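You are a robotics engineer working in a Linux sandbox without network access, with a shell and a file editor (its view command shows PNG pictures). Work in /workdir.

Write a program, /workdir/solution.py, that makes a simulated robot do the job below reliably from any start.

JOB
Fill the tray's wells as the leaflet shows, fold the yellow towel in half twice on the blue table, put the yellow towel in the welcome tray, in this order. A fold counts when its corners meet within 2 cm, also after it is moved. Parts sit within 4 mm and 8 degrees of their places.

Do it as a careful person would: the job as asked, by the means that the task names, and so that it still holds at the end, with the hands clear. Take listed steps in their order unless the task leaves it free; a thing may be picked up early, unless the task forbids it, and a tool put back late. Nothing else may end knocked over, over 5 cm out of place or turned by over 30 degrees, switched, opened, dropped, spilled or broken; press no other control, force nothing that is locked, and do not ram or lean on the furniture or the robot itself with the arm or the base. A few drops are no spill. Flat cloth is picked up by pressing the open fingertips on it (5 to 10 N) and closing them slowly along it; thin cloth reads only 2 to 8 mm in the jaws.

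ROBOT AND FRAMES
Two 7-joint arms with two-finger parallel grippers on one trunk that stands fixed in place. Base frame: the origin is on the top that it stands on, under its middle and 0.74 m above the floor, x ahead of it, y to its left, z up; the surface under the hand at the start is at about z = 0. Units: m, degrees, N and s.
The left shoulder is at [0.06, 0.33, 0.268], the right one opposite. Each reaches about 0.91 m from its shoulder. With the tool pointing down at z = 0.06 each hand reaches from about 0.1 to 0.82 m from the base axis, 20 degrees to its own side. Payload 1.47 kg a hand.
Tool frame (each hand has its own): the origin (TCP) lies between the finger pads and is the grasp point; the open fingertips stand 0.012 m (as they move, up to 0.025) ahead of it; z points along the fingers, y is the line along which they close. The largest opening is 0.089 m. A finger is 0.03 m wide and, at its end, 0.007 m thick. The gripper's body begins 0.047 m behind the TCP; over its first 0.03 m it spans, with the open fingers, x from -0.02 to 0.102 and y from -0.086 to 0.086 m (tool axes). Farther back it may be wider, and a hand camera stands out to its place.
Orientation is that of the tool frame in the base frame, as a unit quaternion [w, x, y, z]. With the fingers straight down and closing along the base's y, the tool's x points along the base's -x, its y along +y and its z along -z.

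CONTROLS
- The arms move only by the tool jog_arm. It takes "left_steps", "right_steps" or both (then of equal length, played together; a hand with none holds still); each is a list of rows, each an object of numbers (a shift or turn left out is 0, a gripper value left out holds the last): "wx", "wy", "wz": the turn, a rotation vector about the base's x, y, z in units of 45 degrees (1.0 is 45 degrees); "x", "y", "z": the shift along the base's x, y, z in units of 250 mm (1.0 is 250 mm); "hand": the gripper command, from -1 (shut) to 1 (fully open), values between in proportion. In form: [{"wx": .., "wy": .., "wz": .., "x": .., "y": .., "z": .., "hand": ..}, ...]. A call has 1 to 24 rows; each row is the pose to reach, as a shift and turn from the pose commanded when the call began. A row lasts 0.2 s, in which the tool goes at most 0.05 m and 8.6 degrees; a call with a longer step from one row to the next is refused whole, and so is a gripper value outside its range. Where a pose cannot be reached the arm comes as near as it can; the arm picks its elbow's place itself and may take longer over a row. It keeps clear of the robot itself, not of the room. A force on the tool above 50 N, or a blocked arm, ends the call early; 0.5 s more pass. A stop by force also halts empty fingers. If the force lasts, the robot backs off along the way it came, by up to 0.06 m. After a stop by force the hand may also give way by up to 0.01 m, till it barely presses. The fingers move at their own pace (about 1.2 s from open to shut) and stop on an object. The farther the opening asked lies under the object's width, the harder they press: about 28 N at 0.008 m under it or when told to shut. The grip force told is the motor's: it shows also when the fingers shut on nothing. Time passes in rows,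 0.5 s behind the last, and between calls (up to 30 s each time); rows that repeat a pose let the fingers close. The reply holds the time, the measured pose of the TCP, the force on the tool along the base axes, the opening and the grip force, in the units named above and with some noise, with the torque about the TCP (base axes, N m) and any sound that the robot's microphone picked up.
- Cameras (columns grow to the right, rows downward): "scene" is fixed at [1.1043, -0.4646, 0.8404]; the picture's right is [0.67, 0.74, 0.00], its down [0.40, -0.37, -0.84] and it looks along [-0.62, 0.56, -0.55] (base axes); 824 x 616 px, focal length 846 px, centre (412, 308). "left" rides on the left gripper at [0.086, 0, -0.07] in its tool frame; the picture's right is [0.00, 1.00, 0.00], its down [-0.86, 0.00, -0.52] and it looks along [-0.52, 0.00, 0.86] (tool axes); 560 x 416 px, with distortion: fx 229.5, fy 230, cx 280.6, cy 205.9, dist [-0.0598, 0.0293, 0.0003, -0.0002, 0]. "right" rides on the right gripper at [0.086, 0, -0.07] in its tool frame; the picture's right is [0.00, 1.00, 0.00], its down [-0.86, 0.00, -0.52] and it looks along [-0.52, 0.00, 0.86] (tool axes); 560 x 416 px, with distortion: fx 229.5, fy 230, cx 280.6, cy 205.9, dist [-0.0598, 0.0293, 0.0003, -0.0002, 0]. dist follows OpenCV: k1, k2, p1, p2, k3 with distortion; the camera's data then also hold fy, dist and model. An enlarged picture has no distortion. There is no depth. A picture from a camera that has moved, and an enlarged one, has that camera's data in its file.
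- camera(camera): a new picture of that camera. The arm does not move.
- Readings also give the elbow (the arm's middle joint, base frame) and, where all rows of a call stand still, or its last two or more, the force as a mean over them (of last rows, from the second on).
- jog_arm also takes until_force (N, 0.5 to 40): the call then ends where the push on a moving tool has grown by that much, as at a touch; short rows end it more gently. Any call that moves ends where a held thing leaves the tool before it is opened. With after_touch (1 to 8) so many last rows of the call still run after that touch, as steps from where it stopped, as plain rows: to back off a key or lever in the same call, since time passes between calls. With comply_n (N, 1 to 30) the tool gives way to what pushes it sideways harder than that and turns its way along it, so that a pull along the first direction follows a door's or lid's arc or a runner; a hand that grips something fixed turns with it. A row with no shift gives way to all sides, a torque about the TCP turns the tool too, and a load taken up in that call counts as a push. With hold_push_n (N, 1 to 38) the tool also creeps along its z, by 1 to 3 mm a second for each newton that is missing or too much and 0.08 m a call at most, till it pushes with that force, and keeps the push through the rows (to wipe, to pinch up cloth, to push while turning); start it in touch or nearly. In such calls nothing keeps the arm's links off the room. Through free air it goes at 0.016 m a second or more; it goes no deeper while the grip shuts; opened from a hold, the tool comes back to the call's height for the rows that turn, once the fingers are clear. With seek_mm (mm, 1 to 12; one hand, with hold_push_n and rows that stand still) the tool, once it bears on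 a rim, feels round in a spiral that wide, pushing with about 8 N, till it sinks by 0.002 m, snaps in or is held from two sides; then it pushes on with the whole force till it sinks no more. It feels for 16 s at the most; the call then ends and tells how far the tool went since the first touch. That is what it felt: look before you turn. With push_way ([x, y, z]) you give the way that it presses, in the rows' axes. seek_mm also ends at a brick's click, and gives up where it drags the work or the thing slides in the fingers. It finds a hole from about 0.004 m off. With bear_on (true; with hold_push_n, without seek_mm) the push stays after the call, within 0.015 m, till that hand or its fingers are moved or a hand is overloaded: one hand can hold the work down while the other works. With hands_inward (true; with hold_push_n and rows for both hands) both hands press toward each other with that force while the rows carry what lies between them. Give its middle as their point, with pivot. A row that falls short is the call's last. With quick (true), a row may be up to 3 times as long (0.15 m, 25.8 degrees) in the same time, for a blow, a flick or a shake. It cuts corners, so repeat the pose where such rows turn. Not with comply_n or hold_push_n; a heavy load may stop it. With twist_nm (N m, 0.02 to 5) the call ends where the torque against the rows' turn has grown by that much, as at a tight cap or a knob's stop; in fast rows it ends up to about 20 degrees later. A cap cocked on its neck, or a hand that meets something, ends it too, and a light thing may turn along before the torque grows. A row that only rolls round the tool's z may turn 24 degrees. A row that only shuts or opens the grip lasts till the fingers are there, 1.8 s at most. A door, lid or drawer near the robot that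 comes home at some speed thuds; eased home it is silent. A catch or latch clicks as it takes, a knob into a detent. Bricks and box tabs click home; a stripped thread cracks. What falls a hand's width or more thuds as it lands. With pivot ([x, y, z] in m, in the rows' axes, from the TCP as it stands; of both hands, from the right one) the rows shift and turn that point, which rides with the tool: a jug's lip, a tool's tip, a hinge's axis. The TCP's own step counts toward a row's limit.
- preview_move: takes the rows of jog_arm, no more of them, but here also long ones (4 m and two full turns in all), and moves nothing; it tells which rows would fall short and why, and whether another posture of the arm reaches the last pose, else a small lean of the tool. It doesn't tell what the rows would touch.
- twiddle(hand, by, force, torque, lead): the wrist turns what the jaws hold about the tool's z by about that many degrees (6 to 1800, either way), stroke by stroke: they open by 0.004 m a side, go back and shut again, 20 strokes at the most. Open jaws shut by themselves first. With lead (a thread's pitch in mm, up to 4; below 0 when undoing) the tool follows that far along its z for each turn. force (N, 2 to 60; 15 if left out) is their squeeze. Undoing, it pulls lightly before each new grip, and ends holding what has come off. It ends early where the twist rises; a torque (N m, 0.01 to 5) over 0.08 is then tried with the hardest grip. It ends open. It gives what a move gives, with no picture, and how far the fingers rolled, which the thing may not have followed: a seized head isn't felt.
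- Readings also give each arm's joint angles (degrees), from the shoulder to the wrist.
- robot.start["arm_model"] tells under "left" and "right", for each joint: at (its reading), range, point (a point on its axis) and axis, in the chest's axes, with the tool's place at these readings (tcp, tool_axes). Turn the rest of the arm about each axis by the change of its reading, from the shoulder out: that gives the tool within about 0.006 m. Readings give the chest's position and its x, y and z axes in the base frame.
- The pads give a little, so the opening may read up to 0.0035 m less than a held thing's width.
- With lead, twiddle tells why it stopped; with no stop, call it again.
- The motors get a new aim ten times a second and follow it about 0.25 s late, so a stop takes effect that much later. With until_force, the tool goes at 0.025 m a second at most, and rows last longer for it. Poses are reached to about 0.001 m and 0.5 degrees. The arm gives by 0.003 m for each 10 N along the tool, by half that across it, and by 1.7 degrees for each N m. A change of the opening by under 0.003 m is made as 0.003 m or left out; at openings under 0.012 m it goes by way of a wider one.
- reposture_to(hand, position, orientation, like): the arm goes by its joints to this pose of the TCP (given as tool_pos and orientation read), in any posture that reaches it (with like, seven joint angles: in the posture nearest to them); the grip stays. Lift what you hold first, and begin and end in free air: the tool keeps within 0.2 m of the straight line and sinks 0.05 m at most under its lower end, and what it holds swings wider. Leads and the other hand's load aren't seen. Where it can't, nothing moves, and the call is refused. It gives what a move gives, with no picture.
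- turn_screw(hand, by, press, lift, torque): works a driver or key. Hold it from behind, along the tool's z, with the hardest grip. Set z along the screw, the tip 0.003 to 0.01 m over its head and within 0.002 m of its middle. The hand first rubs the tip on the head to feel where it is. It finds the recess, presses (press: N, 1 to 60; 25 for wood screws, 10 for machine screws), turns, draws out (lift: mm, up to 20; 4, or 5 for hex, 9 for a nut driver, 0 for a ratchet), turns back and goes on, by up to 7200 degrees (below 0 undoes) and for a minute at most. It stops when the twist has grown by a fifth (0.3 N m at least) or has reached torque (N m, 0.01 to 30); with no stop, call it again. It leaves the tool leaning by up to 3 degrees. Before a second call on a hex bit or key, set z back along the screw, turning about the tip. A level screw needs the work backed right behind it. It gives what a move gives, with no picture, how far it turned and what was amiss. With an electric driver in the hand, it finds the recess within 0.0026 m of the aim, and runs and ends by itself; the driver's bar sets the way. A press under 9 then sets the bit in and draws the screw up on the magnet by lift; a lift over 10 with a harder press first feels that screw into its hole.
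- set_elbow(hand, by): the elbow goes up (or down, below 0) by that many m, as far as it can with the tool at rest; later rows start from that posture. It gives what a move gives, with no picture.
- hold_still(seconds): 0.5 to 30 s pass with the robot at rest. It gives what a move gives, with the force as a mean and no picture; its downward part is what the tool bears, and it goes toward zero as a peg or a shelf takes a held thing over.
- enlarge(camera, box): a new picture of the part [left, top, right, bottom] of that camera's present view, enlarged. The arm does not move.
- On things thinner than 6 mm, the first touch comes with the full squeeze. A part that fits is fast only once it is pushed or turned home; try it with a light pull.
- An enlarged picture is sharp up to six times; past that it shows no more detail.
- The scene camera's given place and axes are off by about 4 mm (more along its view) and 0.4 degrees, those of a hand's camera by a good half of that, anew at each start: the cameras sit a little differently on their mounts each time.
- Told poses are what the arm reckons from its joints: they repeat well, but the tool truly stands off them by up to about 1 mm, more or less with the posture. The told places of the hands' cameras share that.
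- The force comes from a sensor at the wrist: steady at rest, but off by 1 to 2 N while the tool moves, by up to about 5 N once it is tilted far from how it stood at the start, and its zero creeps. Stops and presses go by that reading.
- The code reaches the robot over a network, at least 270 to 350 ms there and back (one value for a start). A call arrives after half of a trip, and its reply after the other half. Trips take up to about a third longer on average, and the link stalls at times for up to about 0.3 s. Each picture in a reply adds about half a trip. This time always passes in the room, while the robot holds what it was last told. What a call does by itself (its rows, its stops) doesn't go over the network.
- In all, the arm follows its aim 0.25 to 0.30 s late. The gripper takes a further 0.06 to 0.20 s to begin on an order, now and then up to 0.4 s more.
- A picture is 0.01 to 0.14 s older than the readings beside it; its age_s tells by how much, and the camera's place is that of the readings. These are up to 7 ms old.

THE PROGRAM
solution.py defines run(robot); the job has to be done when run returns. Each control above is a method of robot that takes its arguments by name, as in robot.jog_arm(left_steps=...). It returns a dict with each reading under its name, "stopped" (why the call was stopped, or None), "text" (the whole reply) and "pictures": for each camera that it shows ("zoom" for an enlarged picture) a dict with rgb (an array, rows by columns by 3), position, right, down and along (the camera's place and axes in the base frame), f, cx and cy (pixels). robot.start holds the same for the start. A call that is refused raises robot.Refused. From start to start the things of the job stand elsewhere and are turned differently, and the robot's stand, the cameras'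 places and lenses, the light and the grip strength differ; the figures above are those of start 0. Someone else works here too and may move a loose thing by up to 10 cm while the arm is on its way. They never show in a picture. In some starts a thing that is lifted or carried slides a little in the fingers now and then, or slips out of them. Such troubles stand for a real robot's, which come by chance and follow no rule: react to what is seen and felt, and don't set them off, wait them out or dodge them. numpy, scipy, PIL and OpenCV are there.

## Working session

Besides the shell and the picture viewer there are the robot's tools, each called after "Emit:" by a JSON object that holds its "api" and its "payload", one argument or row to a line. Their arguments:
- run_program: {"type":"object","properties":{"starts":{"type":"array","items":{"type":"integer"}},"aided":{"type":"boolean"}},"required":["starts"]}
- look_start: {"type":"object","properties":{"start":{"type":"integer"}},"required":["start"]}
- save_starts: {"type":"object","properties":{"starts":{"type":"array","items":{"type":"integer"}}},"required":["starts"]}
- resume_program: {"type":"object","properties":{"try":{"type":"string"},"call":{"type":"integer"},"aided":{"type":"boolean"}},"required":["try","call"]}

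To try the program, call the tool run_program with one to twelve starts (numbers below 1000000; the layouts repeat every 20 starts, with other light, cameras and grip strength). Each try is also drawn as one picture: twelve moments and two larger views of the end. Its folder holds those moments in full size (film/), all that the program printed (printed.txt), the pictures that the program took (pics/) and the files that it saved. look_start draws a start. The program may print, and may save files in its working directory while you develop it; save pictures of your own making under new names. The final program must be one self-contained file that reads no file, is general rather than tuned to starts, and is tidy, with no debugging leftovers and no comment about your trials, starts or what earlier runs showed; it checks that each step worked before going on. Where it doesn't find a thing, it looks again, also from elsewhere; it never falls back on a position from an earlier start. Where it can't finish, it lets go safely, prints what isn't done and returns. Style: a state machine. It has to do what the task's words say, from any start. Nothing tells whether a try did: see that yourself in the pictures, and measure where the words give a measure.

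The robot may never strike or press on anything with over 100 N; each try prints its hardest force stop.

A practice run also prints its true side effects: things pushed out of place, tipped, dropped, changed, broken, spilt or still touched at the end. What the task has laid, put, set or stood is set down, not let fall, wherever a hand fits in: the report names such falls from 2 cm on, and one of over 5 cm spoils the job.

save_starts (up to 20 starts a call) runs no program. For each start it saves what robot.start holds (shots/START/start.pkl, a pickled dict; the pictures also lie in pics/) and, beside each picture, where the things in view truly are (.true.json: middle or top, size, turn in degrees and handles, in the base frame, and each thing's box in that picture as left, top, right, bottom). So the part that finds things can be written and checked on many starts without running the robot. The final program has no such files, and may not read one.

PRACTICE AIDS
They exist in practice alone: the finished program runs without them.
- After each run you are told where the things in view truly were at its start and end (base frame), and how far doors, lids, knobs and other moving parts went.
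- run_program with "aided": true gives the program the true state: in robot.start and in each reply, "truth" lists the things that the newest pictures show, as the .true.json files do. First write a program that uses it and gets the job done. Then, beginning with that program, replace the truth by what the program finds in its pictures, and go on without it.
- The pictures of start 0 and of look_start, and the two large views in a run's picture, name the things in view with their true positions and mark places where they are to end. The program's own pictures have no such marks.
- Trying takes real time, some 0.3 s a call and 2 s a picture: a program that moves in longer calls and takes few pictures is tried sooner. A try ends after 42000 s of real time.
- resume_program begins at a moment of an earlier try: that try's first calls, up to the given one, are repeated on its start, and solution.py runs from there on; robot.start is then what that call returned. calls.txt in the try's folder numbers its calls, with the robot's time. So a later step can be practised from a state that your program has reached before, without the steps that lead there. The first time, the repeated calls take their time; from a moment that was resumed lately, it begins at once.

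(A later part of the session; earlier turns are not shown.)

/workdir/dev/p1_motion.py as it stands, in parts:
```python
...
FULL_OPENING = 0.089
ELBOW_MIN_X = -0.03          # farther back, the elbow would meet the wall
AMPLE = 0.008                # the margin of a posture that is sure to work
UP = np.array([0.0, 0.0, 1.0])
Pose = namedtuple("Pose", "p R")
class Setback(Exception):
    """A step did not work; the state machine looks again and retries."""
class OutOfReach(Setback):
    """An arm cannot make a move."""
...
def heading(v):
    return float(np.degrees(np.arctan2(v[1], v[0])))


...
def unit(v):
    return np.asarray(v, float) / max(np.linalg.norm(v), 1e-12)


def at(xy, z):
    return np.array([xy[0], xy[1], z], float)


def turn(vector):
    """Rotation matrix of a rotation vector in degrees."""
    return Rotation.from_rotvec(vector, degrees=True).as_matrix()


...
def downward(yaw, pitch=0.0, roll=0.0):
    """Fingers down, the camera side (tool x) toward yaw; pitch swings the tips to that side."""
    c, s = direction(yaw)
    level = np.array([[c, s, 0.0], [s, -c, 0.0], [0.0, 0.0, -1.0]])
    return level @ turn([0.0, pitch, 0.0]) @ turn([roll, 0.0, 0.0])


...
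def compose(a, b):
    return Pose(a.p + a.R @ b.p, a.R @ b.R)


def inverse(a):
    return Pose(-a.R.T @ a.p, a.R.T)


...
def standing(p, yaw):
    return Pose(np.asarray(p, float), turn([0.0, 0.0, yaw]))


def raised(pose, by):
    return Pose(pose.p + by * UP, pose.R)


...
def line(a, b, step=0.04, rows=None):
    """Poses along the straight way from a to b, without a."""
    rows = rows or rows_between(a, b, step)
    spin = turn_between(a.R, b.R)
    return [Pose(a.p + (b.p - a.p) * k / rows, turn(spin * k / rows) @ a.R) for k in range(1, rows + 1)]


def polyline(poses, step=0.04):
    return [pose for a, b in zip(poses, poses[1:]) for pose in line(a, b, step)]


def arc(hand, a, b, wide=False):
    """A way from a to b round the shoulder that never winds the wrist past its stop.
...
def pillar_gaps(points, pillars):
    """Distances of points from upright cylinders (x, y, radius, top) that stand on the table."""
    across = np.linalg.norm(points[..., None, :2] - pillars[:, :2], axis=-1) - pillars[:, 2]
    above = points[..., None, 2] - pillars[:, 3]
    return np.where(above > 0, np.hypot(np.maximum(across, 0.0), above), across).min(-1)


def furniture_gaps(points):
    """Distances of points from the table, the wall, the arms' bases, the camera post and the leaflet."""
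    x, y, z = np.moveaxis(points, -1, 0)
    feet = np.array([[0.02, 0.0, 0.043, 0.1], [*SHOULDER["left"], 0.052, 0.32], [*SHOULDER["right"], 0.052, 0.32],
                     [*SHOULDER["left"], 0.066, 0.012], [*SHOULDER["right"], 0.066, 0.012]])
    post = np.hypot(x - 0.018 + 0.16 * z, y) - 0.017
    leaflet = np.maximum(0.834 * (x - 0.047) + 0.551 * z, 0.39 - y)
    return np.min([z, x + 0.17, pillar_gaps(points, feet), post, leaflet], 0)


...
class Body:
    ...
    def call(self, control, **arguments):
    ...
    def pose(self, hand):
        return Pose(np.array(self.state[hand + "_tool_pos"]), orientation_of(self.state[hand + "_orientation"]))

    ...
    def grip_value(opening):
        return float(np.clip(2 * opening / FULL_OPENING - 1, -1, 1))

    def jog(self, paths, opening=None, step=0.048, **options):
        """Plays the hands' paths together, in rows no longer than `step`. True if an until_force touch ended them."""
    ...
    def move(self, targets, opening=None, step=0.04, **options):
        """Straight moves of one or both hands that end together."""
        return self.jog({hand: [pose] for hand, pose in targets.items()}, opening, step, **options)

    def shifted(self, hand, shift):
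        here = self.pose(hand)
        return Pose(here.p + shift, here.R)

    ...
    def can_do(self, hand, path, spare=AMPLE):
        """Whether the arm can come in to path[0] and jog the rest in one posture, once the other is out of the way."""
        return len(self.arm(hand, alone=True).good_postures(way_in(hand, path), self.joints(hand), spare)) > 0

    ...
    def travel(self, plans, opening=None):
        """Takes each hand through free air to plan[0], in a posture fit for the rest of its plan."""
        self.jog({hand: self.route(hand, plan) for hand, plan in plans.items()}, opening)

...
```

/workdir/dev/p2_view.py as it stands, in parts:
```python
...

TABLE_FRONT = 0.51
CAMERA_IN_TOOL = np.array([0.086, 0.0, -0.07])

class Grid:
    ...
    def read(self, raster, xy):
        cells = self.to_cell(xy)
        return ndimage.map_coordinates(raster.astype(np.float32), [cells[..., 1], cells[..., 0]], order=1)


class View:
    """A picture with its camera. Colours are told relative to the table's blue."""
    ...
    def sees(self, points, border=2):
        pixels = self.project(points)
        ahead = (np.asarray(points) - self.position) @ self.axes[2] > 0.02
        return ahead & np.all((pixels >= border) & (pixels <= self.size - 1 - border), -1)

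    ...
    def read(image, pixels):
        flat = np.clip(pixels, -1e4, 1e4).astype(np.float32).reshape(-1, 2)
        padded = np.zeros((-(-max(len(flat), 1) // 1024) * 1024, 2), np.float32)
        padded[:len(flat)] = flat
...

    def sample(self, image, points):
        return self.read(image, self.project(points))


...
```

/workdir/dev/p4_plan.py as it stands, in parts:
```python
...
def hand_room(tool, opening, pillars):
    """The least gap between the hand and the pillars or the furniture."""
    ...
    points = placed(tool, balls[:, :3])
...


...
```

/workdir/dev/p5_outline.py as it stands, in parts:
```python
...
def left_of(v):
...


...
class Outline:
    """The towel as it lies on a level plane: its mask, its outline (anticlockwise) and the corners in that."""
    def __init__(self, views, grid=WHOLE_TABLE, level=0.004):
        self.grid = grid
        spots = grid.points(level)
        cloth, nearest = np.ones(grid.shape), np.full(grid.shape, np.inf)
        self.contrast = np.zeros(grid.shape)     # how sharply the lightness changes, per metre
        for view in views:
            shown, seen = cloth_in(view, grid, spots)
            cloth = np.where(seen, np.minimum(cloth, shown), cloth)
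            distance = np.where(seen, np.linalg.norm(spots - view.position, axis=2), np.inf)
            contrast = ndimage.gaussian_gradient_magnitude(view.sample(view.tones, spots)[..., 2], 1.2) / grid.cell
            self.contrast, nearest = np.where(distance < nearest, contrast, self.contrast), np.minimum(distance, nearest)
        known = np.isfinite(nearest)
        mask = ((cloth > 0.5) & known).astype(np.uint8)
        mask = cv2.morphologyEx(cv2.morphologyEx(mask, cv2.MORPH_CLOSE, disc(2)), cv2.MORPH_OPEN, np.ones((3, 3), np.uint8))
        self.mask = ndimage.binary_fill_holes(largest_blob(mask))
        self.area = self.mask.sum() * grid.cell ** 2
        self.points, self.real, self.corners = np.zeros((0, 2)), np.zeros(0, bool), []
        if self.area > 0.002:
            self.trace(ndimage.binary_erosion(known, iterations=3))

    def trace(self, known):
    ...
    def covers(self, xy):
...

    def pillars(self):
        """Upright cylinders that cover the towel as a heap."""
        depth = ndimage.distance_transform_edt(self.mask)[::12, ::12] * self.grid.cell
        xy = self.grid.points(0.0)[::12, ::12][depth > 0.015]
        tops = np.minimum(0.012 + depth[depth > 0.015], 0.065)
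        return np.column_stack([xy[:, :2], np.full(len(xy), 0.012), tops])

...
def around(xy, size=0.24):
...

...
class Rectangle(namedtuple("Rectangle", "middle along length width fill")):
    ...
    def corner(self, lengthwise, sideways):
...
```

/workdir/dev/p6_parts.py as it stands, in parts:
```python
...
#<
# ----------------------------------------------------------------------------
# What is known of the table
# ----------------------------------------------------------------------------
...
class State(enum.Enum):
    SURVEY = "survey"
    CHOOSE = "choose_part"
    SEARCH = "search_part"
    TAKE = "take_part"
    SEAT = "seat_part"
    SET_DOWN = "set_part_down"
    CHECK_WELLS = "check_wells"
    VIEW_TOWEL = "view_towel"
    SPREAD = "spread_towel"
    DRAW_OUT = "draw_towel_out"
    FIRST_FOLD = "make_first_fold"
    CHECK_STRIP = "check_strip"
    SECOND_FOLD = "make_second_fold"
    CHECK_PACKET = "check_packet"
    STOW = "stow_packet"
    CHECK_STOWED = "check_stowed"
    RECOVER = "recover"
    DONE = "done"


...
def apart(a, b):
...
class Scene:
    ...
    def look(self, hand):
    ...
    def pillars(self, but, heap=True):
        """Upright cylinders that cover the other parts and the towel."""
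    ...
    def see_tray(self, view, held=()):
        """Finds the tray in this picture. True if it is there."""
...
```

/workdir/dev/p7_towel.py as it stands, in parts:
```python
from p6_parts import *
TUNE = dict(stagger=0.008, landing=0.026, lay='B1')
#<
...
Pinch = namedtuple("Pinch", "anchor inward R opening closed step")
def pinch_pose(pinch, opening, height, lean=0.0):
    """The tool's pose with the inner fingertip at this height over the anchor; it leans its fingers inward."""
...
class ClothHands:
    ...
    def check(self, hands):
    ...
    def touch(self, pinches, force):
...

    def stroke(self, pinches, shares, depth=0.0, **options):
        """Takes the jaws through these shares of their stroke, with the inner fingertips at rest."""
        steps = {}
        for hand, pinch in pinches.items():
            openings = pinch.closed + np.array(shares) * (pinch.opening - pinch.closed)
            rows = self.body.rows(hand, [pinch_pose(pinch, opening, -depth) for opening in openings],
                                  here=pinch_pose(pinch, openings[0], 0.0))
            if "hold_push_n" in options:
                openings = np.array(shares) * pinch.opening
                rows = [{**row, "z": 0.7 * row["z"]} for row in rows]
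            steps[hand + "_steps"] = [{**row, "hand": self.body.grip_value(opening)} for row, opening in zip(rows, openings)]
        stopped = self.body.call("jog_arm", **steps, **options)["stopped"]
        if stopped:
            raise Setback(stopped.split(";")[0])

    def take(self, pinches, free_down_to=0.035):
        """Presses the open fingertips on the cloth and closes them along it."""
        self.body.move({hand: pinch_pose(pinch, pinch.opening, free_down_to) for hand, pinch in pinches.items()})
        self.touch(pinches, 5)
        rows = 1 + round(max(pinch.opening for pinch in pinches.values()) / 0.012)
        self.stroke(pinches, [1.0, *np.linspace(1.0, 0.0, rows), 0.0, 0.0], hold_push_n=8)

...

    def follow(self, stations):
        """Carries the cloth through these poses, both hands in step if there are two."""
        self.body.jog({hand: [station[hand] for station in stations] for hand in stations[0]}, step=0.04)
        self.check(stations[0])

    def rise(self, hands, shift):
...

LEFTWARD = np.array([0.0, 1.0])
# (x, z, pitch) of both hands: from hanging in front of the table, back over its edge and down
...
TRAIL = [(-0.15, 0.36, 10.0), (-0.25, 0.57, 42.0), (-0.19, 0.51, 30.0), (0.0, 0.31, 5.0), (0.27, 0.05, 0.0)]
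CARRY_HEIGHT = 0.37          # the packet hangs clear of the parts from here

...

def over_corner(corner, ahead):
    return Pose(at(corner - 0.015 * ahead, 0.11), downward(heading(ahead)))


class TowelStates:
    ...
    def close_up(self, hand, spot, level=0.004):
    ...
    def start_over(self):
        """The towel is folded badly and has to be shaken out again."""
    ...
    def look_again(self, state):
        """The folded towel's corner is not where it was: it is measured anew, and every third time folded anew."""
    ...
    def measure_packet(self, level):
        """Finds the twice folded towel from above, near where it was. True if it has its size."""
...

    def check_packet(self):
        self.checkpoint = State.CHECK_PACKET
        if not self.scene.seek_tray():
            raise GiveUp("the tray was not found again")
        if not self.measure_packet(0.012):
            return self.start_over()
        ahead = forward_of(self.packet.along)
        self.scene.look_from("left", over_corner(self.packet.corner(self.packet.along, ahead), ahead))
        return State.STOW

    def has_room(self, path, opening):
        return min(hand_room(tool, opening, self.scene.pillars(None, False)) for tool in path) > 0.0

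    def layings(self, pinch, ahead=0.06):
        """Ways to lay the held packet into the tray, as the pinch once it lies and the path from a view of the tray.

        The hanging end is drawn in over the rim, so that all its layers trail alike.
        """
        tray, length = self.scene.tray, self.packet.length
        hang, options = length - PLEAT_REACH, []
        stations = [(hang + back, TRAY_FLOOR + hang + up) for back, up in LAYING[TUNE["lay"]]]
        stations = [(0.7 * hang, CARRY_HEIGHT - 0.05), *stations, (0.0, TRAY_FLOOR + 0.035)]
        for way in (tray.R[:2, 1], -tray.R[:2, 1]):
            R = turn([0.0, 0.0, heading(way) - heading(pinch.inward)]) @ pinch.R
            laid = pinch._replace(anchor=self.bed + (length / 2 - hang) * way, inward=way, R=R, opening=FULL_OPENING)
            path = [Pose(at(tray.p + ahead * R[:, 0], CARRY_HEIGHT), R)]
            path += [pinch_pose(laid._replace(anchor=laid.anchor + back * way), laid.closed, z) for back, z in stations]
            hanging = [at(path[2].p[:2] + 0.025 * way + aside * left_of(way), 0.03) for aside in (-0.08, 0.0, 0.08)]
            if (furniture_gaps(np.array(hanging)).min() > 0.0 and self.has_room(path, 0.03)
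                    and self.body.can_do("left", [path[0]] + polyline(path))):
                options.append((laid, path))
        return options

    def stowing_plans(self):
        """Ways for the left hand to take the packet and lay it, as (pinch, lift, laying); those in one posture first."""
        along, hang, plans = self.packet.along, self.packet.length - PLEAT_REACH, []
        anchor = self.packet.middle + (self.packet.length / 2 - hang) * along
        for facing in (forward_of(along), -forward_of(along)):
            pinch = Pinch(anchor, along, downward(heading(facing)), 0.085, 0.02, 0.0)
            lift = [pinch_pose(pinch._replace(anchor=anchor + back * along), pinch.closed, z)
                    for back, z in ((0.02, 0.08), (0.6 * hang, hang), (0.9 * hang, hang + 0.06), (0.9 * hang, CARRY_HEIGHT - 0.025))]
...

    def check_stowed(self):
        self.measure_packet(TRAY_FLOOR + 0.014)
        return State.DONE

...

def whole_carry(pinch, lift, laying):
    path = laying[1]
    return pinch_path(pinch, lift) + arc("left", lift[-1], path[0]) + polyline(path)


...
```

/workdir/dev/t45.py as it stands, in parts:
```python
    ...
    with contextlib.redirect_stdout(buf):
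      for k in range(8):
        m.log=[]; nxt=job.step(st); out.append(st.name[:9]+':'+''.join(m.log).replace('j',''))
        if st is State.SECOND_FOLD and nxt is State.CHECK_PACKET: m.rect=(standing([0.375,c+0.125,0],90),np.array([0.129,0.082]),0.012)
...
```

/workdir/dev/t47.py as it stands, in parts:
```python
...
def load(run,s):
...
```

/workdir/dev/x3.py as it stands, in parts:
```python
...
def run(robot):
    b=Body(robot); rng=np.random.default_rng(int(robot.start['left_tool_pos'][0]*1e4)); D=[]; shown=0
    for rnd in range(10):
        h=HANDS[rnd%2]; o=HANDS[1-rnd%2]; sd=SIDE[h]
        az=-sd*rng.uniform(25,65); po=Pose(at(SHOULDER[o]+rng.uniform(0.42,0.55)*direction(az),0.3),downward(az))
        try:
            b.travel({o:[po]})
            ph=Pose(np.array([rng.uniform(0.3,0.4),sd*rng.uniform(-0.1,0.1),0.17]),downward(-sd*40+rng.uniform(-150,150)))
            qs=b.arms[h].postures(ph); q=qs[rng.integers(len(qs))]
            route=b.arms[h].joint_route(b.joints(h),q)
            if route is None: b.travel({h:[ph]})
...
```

View /workdir/view/a.jpg

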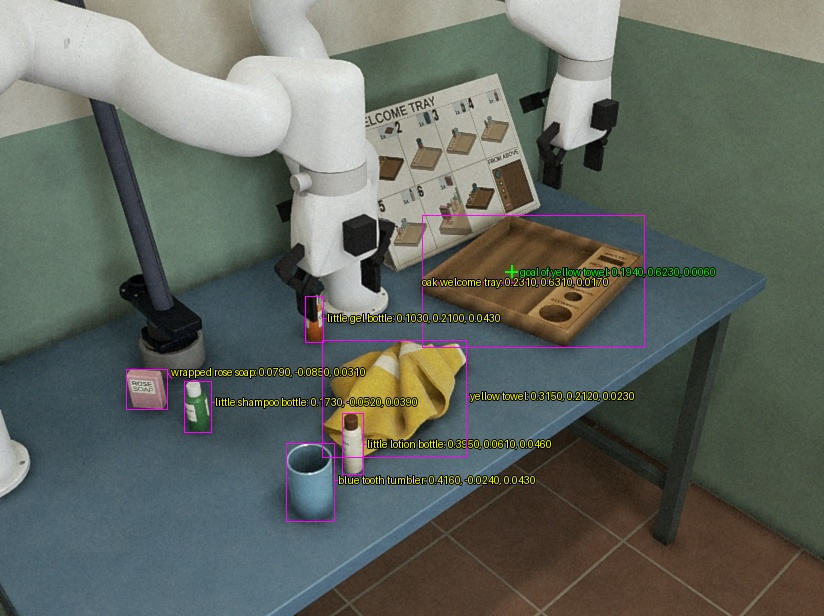

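```bash
cd /workdir/dev; python3 - <<'E'
from p7_towel import *
import pickle
for n in range(0,20):
    st=pickle.load(open(f'/workdir/shots/{n}/start.pkl','rb')); v=View(st['pictures']['scene'])
    # walk along y on the floor at x=0.62: where does the floor turn into wall?
    ys=np.arange(0.6,2.2,0.005); out=[]
    for x in (0.55,0.7):
        P=np.stack([np.full_like(ys,x),ys,np.full_like(ys,-0.74)],1); ok=v.sees(P); g=v.sample(v.tones,P)
        k=np.flatnonzero(ok&(g[:,1]>0.05)&(g[:,0]<0.55)); out.append(ys[k[0]].round(3) if len(k) else None)
    import json; d=json.load(open(f'/workdir/shots/{n}/pics/000_scene.true.json')) if 0 else None
    print(n,out,end=' | ')
E
sed -n 1,12p t31.py | cut -c1-200
```

```text
0 [np.float64(1.155), np.float64(1.155)] | 1 [None, None] | 2 [np.float64(1.045), np.float64(1.045)] | 3 [np.float64(1.16), np.float64(1.16)] | 4 [None, None] | 5 [None, None] | 6 [np.float64(1.145), np.float64(1.145)] | 7 [None, None] | 8 [None, None] | 9 [None, None] | 10 [np.float64(1.045), np.float64(1.04)] | 11 [None, None] | 12 [None, None] | 13 [None, None] | 14 [np.float64(1.15), np.float64(1.145)] | 15 [np.float64(1.13), np.float64(1.13)] | 16 [None, None] | 17 [None, None] | 18 [np.float64(1.15), None] | 19 [None, None] | from dat import *
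from p7_towel import *
import time
class Fake:
    class Refused(Exception): pass
    def __init__(s,n):
        s.start=pickle.load(open(f'/workdir/shots/{n}/start.pkl','rb'))
def tray_of(n):
    for f in sorted(glob.glob(f'/workdir/shots/{n}/pics/*.true.json'))+sorted(glob.glob(f'/workdir/shots/{n}/*.true.json')):
        for t in (lambda j:j if isinstance(j,list) else next(v for v in j.values() if isinstance(v,list)))(json.load(open(f))):
            if 'oak' in t['name']: return standing(at(t['centre'],0),t['yaw'])
if __name__=='__main__':
```

```bash
cd /workdir/dev; cp p7_towel.py bak/p7_towel_e.py; python3 - <<'E'
s=open('p1_motion.py').read()
s=s.replace('''    """Distances of points from the table, the wall, the arms' bases, the camera post and the leaflet."""''','''    """Distances of points from the table, the walls, the arms' bases, the camera post and the leaflet."""''')
s=s.replace("    return np.min([z, x + 0.17, pillar_gaps(points, feet), post, leaflet], 0)","    table = np.maximum(z, x - TABLE_FRONT)\n    return np.min([table, x + 0.17, 1.04 - y, pillar_gaps(points, feet), post, leaflet], 0)")
s=s.replace("ELBOW_MIN_X = -0.03 ","TABLE_FRONT = 0.51\nELBOW_MIN_X = -0.03 ")
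open('p1_motion.py','w').write(s)
s=open('p2_view.py').read(); s=s.replace("TABLE_FRONT = 0.51\n",""); open('p2_view.py','w').write(s)
s=open('p6_parts.py').read(); s=s.replace('''    STOW = "stow_packet"
''','''    SLIDE = "slide_packet"
    STOW = "stow_packet"
'''); open('p6_parts.py','w').write(s)

s=open('p7_towel.py').read()
s=s.replace("TUNE = dict(stagger=0.008, landing=0.026, lay='B1')","TUNE = dict(stagger=0.008, landing=0.026, press=4, carry_lean=0.0, first=0.01, short=0.03, lean=35.0)")
a=s.index("CARRY_HEIGHT = 0.37"); b=s.index("def over_corner")
s=s[:a]+'''CARRY_HEIGHT = 0.4           # the packet hangs clear of the parts from here
OVERHANG = 0.035             # how far the packet's open end is slid over the table's edge
# (x from the table's edge, z, lean) of the lower fingertip: round that end and up under it
UNDER_THE_END = [(0.052, 0.07, 25.0), (0.052, 0.0, 30.0), (0.046, -0.022, 38.0), (0.007, -0.032, 50.0), (0.005, 0.003, 48.0)]
GRIPPING = (-0.012, 0.022, 42.0)
PEELING = [(-0.04, 0.08, 35.0), (-0.12, 0.19, 15.0), (-0.15, 0.27, 0.0), (-0.15, CARRY_HEIGHT - 0.025, 0.0)]


'''+s[b:]
s=s.replace("LEFTWARD = np.array([0.0, 1.0])","FORWARD, LEFTWARD = np.eye(2)")
s=s.replace('''def over_corner(corner, ahead):''','''def lower_tip_at(grip, out, z, lean, opening=None):
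    """The pose of the hand that holds the packet's end, by its lower fingertip; it leans back from the packet."""
    return pinch_pose(grip._replace(anchor=grip.anchor + out * grip.inward), opening or grip.closed, z, -lean)


def reaching_under(grip):
    return [lower_tip_at(grip, *station, grip.opening) for station in UNDER_THE_END]


def peeling_off(grip):
    return [lower_tip_at(grip, *station) for station in (GRIPPING, *PEELING)]


def over_corner(corner, ahead):''')
a=s.index("    def check_packet(self):"); b=s.index("    def check_stowed")
s=s[:a]+'''    def check_packet(self):
        self.checkpoint = State.CHECK_PACKET
        if not self.measure_packet(0.012):
            return self.start_over()
        ready = abs(self.packet.corner(self.packet.along, 0.0)[0] - TABLE_FRONT - OVERHANG) < 0.008 and self.packet.along[0] > 0.99
        return State.STOW if ready else State.SLIDE

    def slide_packet(self):
        """Presses on the packet's middle, turns its open end to the front and slides that over the table's edge."""
        body, packet = self.body, self.packet
        goal = np.array([TABLE_FRONT + OVERHANG - packet.length / 2, self.centre + 0.17])
        for side in (90.0, -90.0):
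            start = Pose(at(packet.middle, 0.055), downward(heading(packet.along) + side))
            end = Pose(at(goal, 0.055), downward(side))
            path = [raised(start, 0.08)] + polyline([raised(start, 0.08), start, end, raised(end, 0.08)])
            if body.can_do("left", path):
                break
        else:
            return self.start_over()
        body.travel({"left": path}, 0.085)
        if not self.close_up("left", packet.middle, 0.012).covers(packet.middle + np.outer([-0.1, 0.1], packet.along)).all():
            return self.look_again(State.CHECK_PACKET)
        body.move({"left": start})
        self.cloth.touch(["left"], 3)
        here = body.pose("left")
        body.jog({"left": line(here, Pose(at(goal, here.p[2]), end.R), rows=20)}, hold_push_n=TUNE["press"])
        self.cloth.rise(["left"], 0.1 * UP)
        self.packet = packet._replace(middle=goal, along=FORWARD)
        return State.CHECK_PACKET

    def has_room(self, path, opening):
        return min(hand_room(tool, opening, self.scene.pillars(None, False)) for tool in path) > 0.0

    def layings(self, grip, ahead=0.06):
        """Ways to lay the held packet into the tray, closed end first, as paths that begin with a view of the tray."""
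        tray, hang, paths = self.scene.tray, self.packet.length - 0.028, []
        stations = [(-0.6 * hang, CARRY_HEIGHT - 0.06, 0.0), (-hang - TUNE["first"], hang + 0.05, TUNE["carry_lean"]),
                    (-hang + 0.03 - TUNE["first"], hang + 0.005, TUNE["carry_lean"]),
                    (-0.5 * hang, 0.55 * hang, 18.0), (-0.04, 0.065, TUNE["lean"]), (0.0, 0.028, TUNE["lean"])]
        for way in (tray.R[:2, 1], -tray.R[:2, 1]):
            R = turn([0.0, 0.0, heading(way) - heading(grip.inward)]) @ grip.R
            laid = grip._replace(anchor=self.bed + (self.packet.length / 2 - TUNE["short"]) * way, inward=way, R=R)
            path = [Pose(at(tray.p + ahead * R[:, 0], CARRY_HEIGHT), R)] + [lower_tip_at(laid, *station) for station in stations]
            if self.has_room(path, 0.04) and self.body.can_do("left", [path[0]] + polyline(path)):
                paths.append(path)
        return paths

    def come_to_end(self):
        """Takes the left hand to the packet's end, if possible in a posture that lasts for the whole carry.

        Returns the grip and the laying that it is fit for.
        """
        anchor, options = np.array([TABLE_FRONT, self.packet.corner(self.packet.along, 0.0)[1]]), []
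        for side in (90.0, -90.0):
            grip = Pinch(anchor, FORWARD, downward(side), FULL_OPENING, 0.01, 0.0)
            stations = reaching_under(grip) + peeling_off(grip)
            taking = stations[:1] + polyline(stations)
            for laying in self.layings(grip):
                options.insert(0, (grip, laying, taking + arc("left", taking[-1], laying[0]) + polyline(laying)))
                options.append((grip, laying, taking))
        for grip, laying, way in options:
            with contextlib.suppress(OutOfReach):
                if self.body.can_do("left", way):
                    self.body.travel({"left": way}, grip.opening)
                    return grip, laying
        raise OutOfReach("the left hand cannot take the folded towel to the tray")

    def come_over_tray(self, grip, laying):
        """Takes the hanging packet over the tray, wherever that now is. Returns the path that lays it."""
        scene = self.scene
        for ahead in (0.14, -0.02, 0.06, 0.14, 0.06):
            planned_for, seen, facing = scene.tray, False, -laying[0].R[:, 0]
            with contextlib.suppress(OutOfReach):
                self.body.travel({"left": [laying[0]] + polyline(laying)})
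                seen, facing = scene.see_tray(scene.look("left")), -facing
            self.cloth.check(["left"])
            if seen and apart(scene.tray, planned_for) < 0.015:
                return [compose(scene.tray, compose(inverse(planned_for), pose)) for pose in laying[1:]]
            options = self.layings(grip, 0.06 if seen else ahead)
            if not options:
                break
            laying = max(options, key=lambda option: option[0].R[:, 0] @ facing)
        raise Setback("the towel could not be brought over the tray")

    def stow_packet(self):
        """Takes the packet's overhanging end by its faces, carries it hanging and lays it into the tray."""
        body = self.body
        grip, laying = self.come_to_end()
        end = self.packet.corner(self.packet.along, 0.0)
        near = self.close_up("left", end, 0.008)
        if not near.covers(end - 0.012 * FORWARD) or near.covers(end + 0.012 * FORWARD):
            return self.look_again(State.CHECK_PACKET)
        body.jog({"left": reaching_under(grip)[1:]}, step=0.015)
        self.cloth.close_on_end(grip)
        self.cloth.follow([{"left": pose} for pose in peeling_off(grip)[1:]])
        path = self.come_over_tray(grip, laying)
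        self.cloth.follow([{"left": pose} for pose in path])
        outward = unit(-path[-1].R[:2, 2])
        body.grip(["left"], 0.04)
        body.jog({"left": [body.shifted("left", at(0.028 * outward, z)) for z in (0.03, 0.12)]}, step=0.02)
        self.packet = self.packet._replace(middle=self.bed, along=outward)
        return State.CHECK_STOWED

'''+s[b:]
s=s.replace('''    def follow(self, stations):''','''    def close_on_end(self, grip):
        """Closes the jaws while the lower fingertip lifts the packet's end off the table's edge."""
        stations = np.linspace((*UNDER_THE_END[-1], grip.opening), (*GRIPPING, grip.closed), 8)
        rows = self.body.rows("left", [lower_tip_at(grip, *station) for station in stations[1:]])
        self.play({"left": rows}, {"left": stations[1:, 3]})
        self.body.grip(["left"], 0.0)
        self.check(["left"])

    def follow(self, stations):''')
a=s.index("    def stroke(self"); b=s.index("    def take(self")
s=s[:a]+'''    def play(self, rows, openings, **options):
        """Plays rows in which the jaws move along with the hands."""
        steps = {hand + "_steps": [{**row, "hand": self.body.grip_value(opening)} for row, opening in zip(rows[hand], openings[hand])]
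                 for hand in rows}
        stopped = self.body.call("jog_arm", **steps, **options)["stopped"]
        if stopped:
            raise Setback(stopped.split(";")[0])

    def stroke(self, pinches, shares, depth=0.0, **options):
        """Takes the jaws through these shares of their stroke, with the inner fingertips at rest."""
        rows, openings = {}, {}
        for hand, pinch in pinches.items():
            openings[hand] = pinch.closed + np.array(shares) * (pinch.opening - pinch.closed)
            rows[hand] = self.body.rows(hand, [pinch_pose(pinch, opening, -depth) for opening in openings[hand]],
                                        here=pinch_pose(pinch, openings[hand][0], 0.0))
            if "hold_push_n" in options:
                openings[hand] = np.array(shares) * pinch.opening
                rows[hand] = [{**row, "z": 0.7 * row["z"]} for row in rows[hand]]
        self.play(rows, openings, **options)

'''+s[b:]
a=s.index("def whole_carry"); b=s.index("# ----------------------------------------------------------------------------\n# The state machine")
s=s[:a]+s[b:]
open('p7_towel.py','w').write(s)
s=open('t45.py').read()
s=s.replace("        st=nxt\n","        if st is State.SLIDE and nxt is State.CHECK_PACKET: m.rect=(standing(at(T.packet.middle,0),0),np.array([0.129,0.082]),0.012)\n        st=nxt\n").replace("range(8)","range(10)").replace("st.name[:9]","st.name[:2]+st.name[6:8]")
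open('t45.py','w').write(s)
E
time python3 t45.py "" 2>&1 | cut -c1-160
```

```text
Traceback (most recent call last):
  File "/workdir/dev/t45.py", line 10, in <module>
    m.log=[]; nxt=job.step(st); out.append(st.name[:2]+st.name[6:8]+':'+''.join(m.log).replace('j',''))
                  ~~~~~~~~^^^^
  File "/workdir/dev/p7_towel.py", line 570, in step
    return getattr(self.stage, state.value)()
           ~~~~~~~~~~~~~~~~~~~~~~~~~~~~~~~~^^
  File "/workdir/dev/p7_towel.py", line 509, in stow_packet
    if not near.covers(end - 0.012 * FORWARD) or near.covers(end + 0.012 * FORWARD):
           ~~~~~~~~~~~^^^^^^^^^^^^^^^^^^^^^^^
  File "/workdir/dev/p5_outline.py", line 147, in covers
    return self.grid.read(self.mask, xy) > 0.5
           ~~~~~~~~~~~~~~^^^^^^^^^^^^^^^
  File "/workdir/dev/p2_view.py", line 31, in read
    return ndimage.map_coordinates(raster.astype(np.float32), [cells[..., 1], cells[..., 0]], order=1)
           ~~~~~~~~~~~~~~~~~~~~~~~^^^^^^^^^^^^^^^^^^^^^^^^^^^^^^^^^^^^^^^^^^^^^^^^^^^^^^^^^^^^^^^^^^^^
RuntimeError: input and output rank must be > 0
real	0m2.573s
user	0m2.571s
sys	0m0.193s
```

```bash
cd /workdir/dev; python3 - <<'E'
s=open('p5_outline.py').read()
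s=s.replace('''        known = np.isfinite(nearest)
        mask = ((cloth > 0.5) & known).astype(np.uint8)''','''        self.known = np.isfinite(nearest)
        mask = ((cloth > 0.5) & self.known).astype(np.uint8)''')
s=s.replace("self.trace(ndimage.binary_erosion(known, iterations=3))","self.trace(ndimage.binary_erosion(self.known, iterations=3))")
s=s.replace('''    def pillars(self):
        """Upright cylinders that cover the towel as a heap."""''','''    def fills(self, box):
        """Whether the towel lies in this rectangle, as far as it was seen."""
        ring = np.array([place for place in itertools.product(np.linspace(-1.0, 1.0, 7), repeat=2) if max(map(abs, place)) == 1.0])
        agreed = []
        for margin in (-0.02, 0.02):
            spots = box.middle + ring * (np.array([box.length, box.width]) / 2 + margin) @ [box.along, left_of(box.along)]
            agreed.extend((self.covers(spots) == (margin < 0.0))[self.grid.read(self.known, spots) > 0.5])
        return len(agreed) > 0 and np.mean(agreed) > 0.85

    def pillars(self):
        """Upright cylinders that cover the towel as a heap."""''')
open('p5_outline.py','w').write(s)
s=open('p7_towel.py').read()
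s=s.replace('''        if not self.close_up("left", packet.middle, 0.012).covers(packet.middle + np.outer([-0.1, 0.1], packet.along)).all():
''','''        if not self.packet_is_there():
''')
s=s.replace('''        end = self.packet.corner(self.packet.along, 0.0)
        near = self.close_up("left", end, 0.008)
        if not near.covers(end - 0.012 * FORWARD) or near.covers(end + 0.012 * FORWARD):
''','''        if not self.packet_is_there():
''')
s=s.replace('''    def check_packet(self):''','''    def packet_is_there(self):
        return Outline([self.scene.look("left")], around(self.packet.middle, 0.4), 0.012).fills(self.packet)

    def check_packet(self):''')
open('p7_towel.py','w').write(s)
E
time python3 t45.py "" 2>&1 | cut -c1-160
```

```text
0 [23 63] -168 SE_F: CHPA: SL: CHPA: ST:RR CHST: DONE [0.22, 0.4] []
1 [24 68] 78 SE_F: CHPA: SL: CHPA: ST:R CHST: DONE [0.23] []
2 [28 59] 89 SE_F: CHPA: SL:R CHPA: ST:RR CHST: DONE [0.23, 0.23, 0.4] []
3 [28 71] 125 SE_F: CHPA: SL: CHPA: ST:RR CHST: DONE [0.38, 0.4] []
4 [27 62] -23 SE_F: CHPA: SL: CHPA: ST:RR CHST: DONE [0.37, 0.39] []
5 [25 59] -104 SE_F: CHPA: SL: CHPA: ST:RR CHST: DONE [0.23, 0.4] []
6 [24 63] 163 SE_F: CHPA: SL:R CHPA: ST:RR CHST: DONE [0.2, 0.23, 0.4] []
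7 [26 71] -23 SE_F: CHPA: SL: CHPA: ST:RR CHST: DONE [0.37, 0.39] []
8 [26 59] 16 SE_F: CHPA: SL:R CHPA: ST:RR CHST: DONE [0.2, 0.23, 0.4] []
9 [27 60] 64 SE_F: CHPA: SL: CHPA: ST:RR CHST: DONE [0.23, 0.4] []
10 [31 49] -172 SE_F: CHPA: SL:R CHPA: ST:RR CHST: DONE [0.21, 0.4, 0.37] []
11 [28 67] 71 SE_F: CHPA: SL: CHPA: ST:R CHST: DONE [0.23] []
12 [24 60] -11 SE_F: CHPA: SL: CHPA: ST:RR CHST:R DONE [0.4, 0.38, 0.26] []
13 [27 70] 8 SE_F: CHPA: SL: CHPA: ST:RR CHST: DONE [0.39, 0.38] []
14 [29 63] 66 SE_F: CHPA: SL:R CHPA: ST:R CHST: DONE [0.2, 0.23] []
15 [27 62] -125 SE_F: CHPA: SL: CHPA: ST:RR CHST: DONE [0.37, 0.4] []
16 [24 66] -13 SE_F: CHPA: SL: CHPA: ST:RR CHST: DONE [0.37, 0.39] []
17 [24 61] 14 SE_F: CHPA: SL: CHPA: ST:RR CHST: DONE [0.4, 0.38] []
18 [27 59] -77 SE_F: CHPA: SL: CHPA: ST:RR CHST: DONE [0.4, 0.38] []
19 [26 62] -120 SE_F: CHPA: SL: CHPA: ST:RR CHST: DONE [0.38, 0.4] []
real	0m57.605s
user	0m55.902s
sys	0m2.597s
```

```bash
cd /workdir; ls; ls dev | head -150; wc -l dev/p*.py; cat dev/go.py
```

```text
dev
pics
runs
shots
solution.py
start0
starts
view
__pycache__
bak
balls0.pkl
balls1.pkl
dat.py
dbg.py
go.py
kin.py
lg
lib0.py
lying.pkl
mm.py
mock.py
mont.py
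mounts.pkl
mounts2.pkl
o0.txt
o1.txt
p1_motion.py
p2_view.py
p3_things.py
p3b_fit.py
p3c_find.py
p4_plan.py
p5_outline.py
p6_parts.py
p7_towel.py
prevq.pkl
probes.pkl
queue.txt
seated.pkl
t1.py
t10.py
t11.py
t12.py
t13.py
t14.py
t15.py
t16.py
t17.py
t18.py
t19.py
t2.py
t20.py
t21.py
t22.py
t23.py
t24.py
t25.py
t26.py
t27.py
t28.py
t29.py
t3.py
t30.py
t31.py
t32.py
t33.py
t34.py
t35.py
t36.py
t37.py
t38.py
t39.py
t4.py
t40.py
t41.py
t42.py
t43.py
t44.py
t45.py
t46.py
t47.py
t48.py
t49.py
t5.py
t50.py
t51.py
t52.py
t53.py
t54.py
t55.py
t56.py
t6.py
t7.py
t8.py
t9.py
tl.py
variant.txt
x1.py
x10.py
x11.py
x12.py
x13.py
x14.py
x15.py
x16.py
x17.py
x18.py
x19.py
x2.py
x20.py
x21.py
x22.py
x23.py
x24.py
x25.py
x26.py
x3.py
x4.py
x5.py
x6.py
x7.py
x8.py
x9.py
   488 dev/p1_motion.py
   143 dev/p2_view.py
    95 dev/p3_things.py
   154 dev/p3b_fit.py
   202 dev/p3c_find.py
   137 dev/p4_plan.py
   213 dev/p5_outline.py
   520 dev/p6_parts.py
   608 dev/p7_towel.py
  2560 total
"""dev driver"""
import os,pickle,traceback,time
from p7_towel import *
import p7_towel
from dbg import Spy
def start_no(): return int(os.getcwd().split('start')[-1].split('/')[0])
def cstr(s):
    t=s.thing('towel'); C=np.array(t['own_corners'])*1000
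    D=np.linalg.norm(C[:,None,:2]-C[:,:2],axis=2)
    if D.max()<60: return 'SPREAD %.0f '%D.max()+' '.join('%d,%d,%d'%tuple(c) for c in (C-[*C[C[:,2].argmin(),:2],0])[np.argsort(C[:,2])])
    if max(D[0,3],D[1,2])<60: return 'strip '+' '.join('%d,%d,%d'%tuple(c) for c in C)
    return 'o%.2f'%t['lies_open']
def drive(s,job,state,stop=(),limit=200,quiet=(State.CHOOSE,),seconds=5400):
    trail=[]; rec=0
    try:
        for _ in range(limit):
            if state is State.DONE or state in stop or time.time()-s.t0>seconds: break
            n0=s.n; s.log('#',state.name,s.n); s.corner_zoom=state in(State.CHECK_STRIP,State.CHECK_PACKET,State.STOW,State.CHECK_STOWED); nxt=job.step(state)
            c=job.parts.carry
            if job.stage is job.parts:
                if state not in quiet: trail.append(state.name[:3].lower()+(':'+c.part.name[:3]+c.hand[0] if state is State.TAKE else ''))
            else:
                if trail: print(' '.join(trail)); trail=[]
                if state in(State.VIEW_TOWEL,State.CHECK_STRIP,State.CHECK_PACKET,State.CHECK_STOWED):
                    try: print(f"{s.n} {state.name[:1]+state.name[6:9]} {cstr(s)} >{nxt.name[:4]}")
                    except StopIteration: print(n0,state.name,'>',nxt.name)
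            rec=rec+1 if nxt is State.RECOVER and state is State.RECOVER else 0
            if rec>3: break
            state=nxt
    except GiveUp as e: print('GIVEUP',e)
    except Exception: print(traceback.format_exc()[-900:])
    if trail: print(' '.join(trail))
    print('end',state.name,'call',s.n,'t',round(s.last['t']),'real',round(time.time()-s.t0))
def resumed(robot):
    s=Spy(robot); n=start_no()
    st=pickle.load(open(f'/workdir/starts/{n}.pkl','rb')); job=Job(s,st)
    s.camera(camera='scene'); t=s.thing('oak'); job.scene.tray=standing(at(t['centre'],0),t['yaw']); job.scene.seated=list(PARTS); job.stage=job.towel
    return s,job
def fresh(robot):
    os.makedirs('/workdir/starts',exist_ok=True); pickle.dump(dict(robot.start),open(f'/workdir/starts/{start_no()}.pkl','wb'))
    s=Spy(robot); return s,Job(s,robot.start)
```

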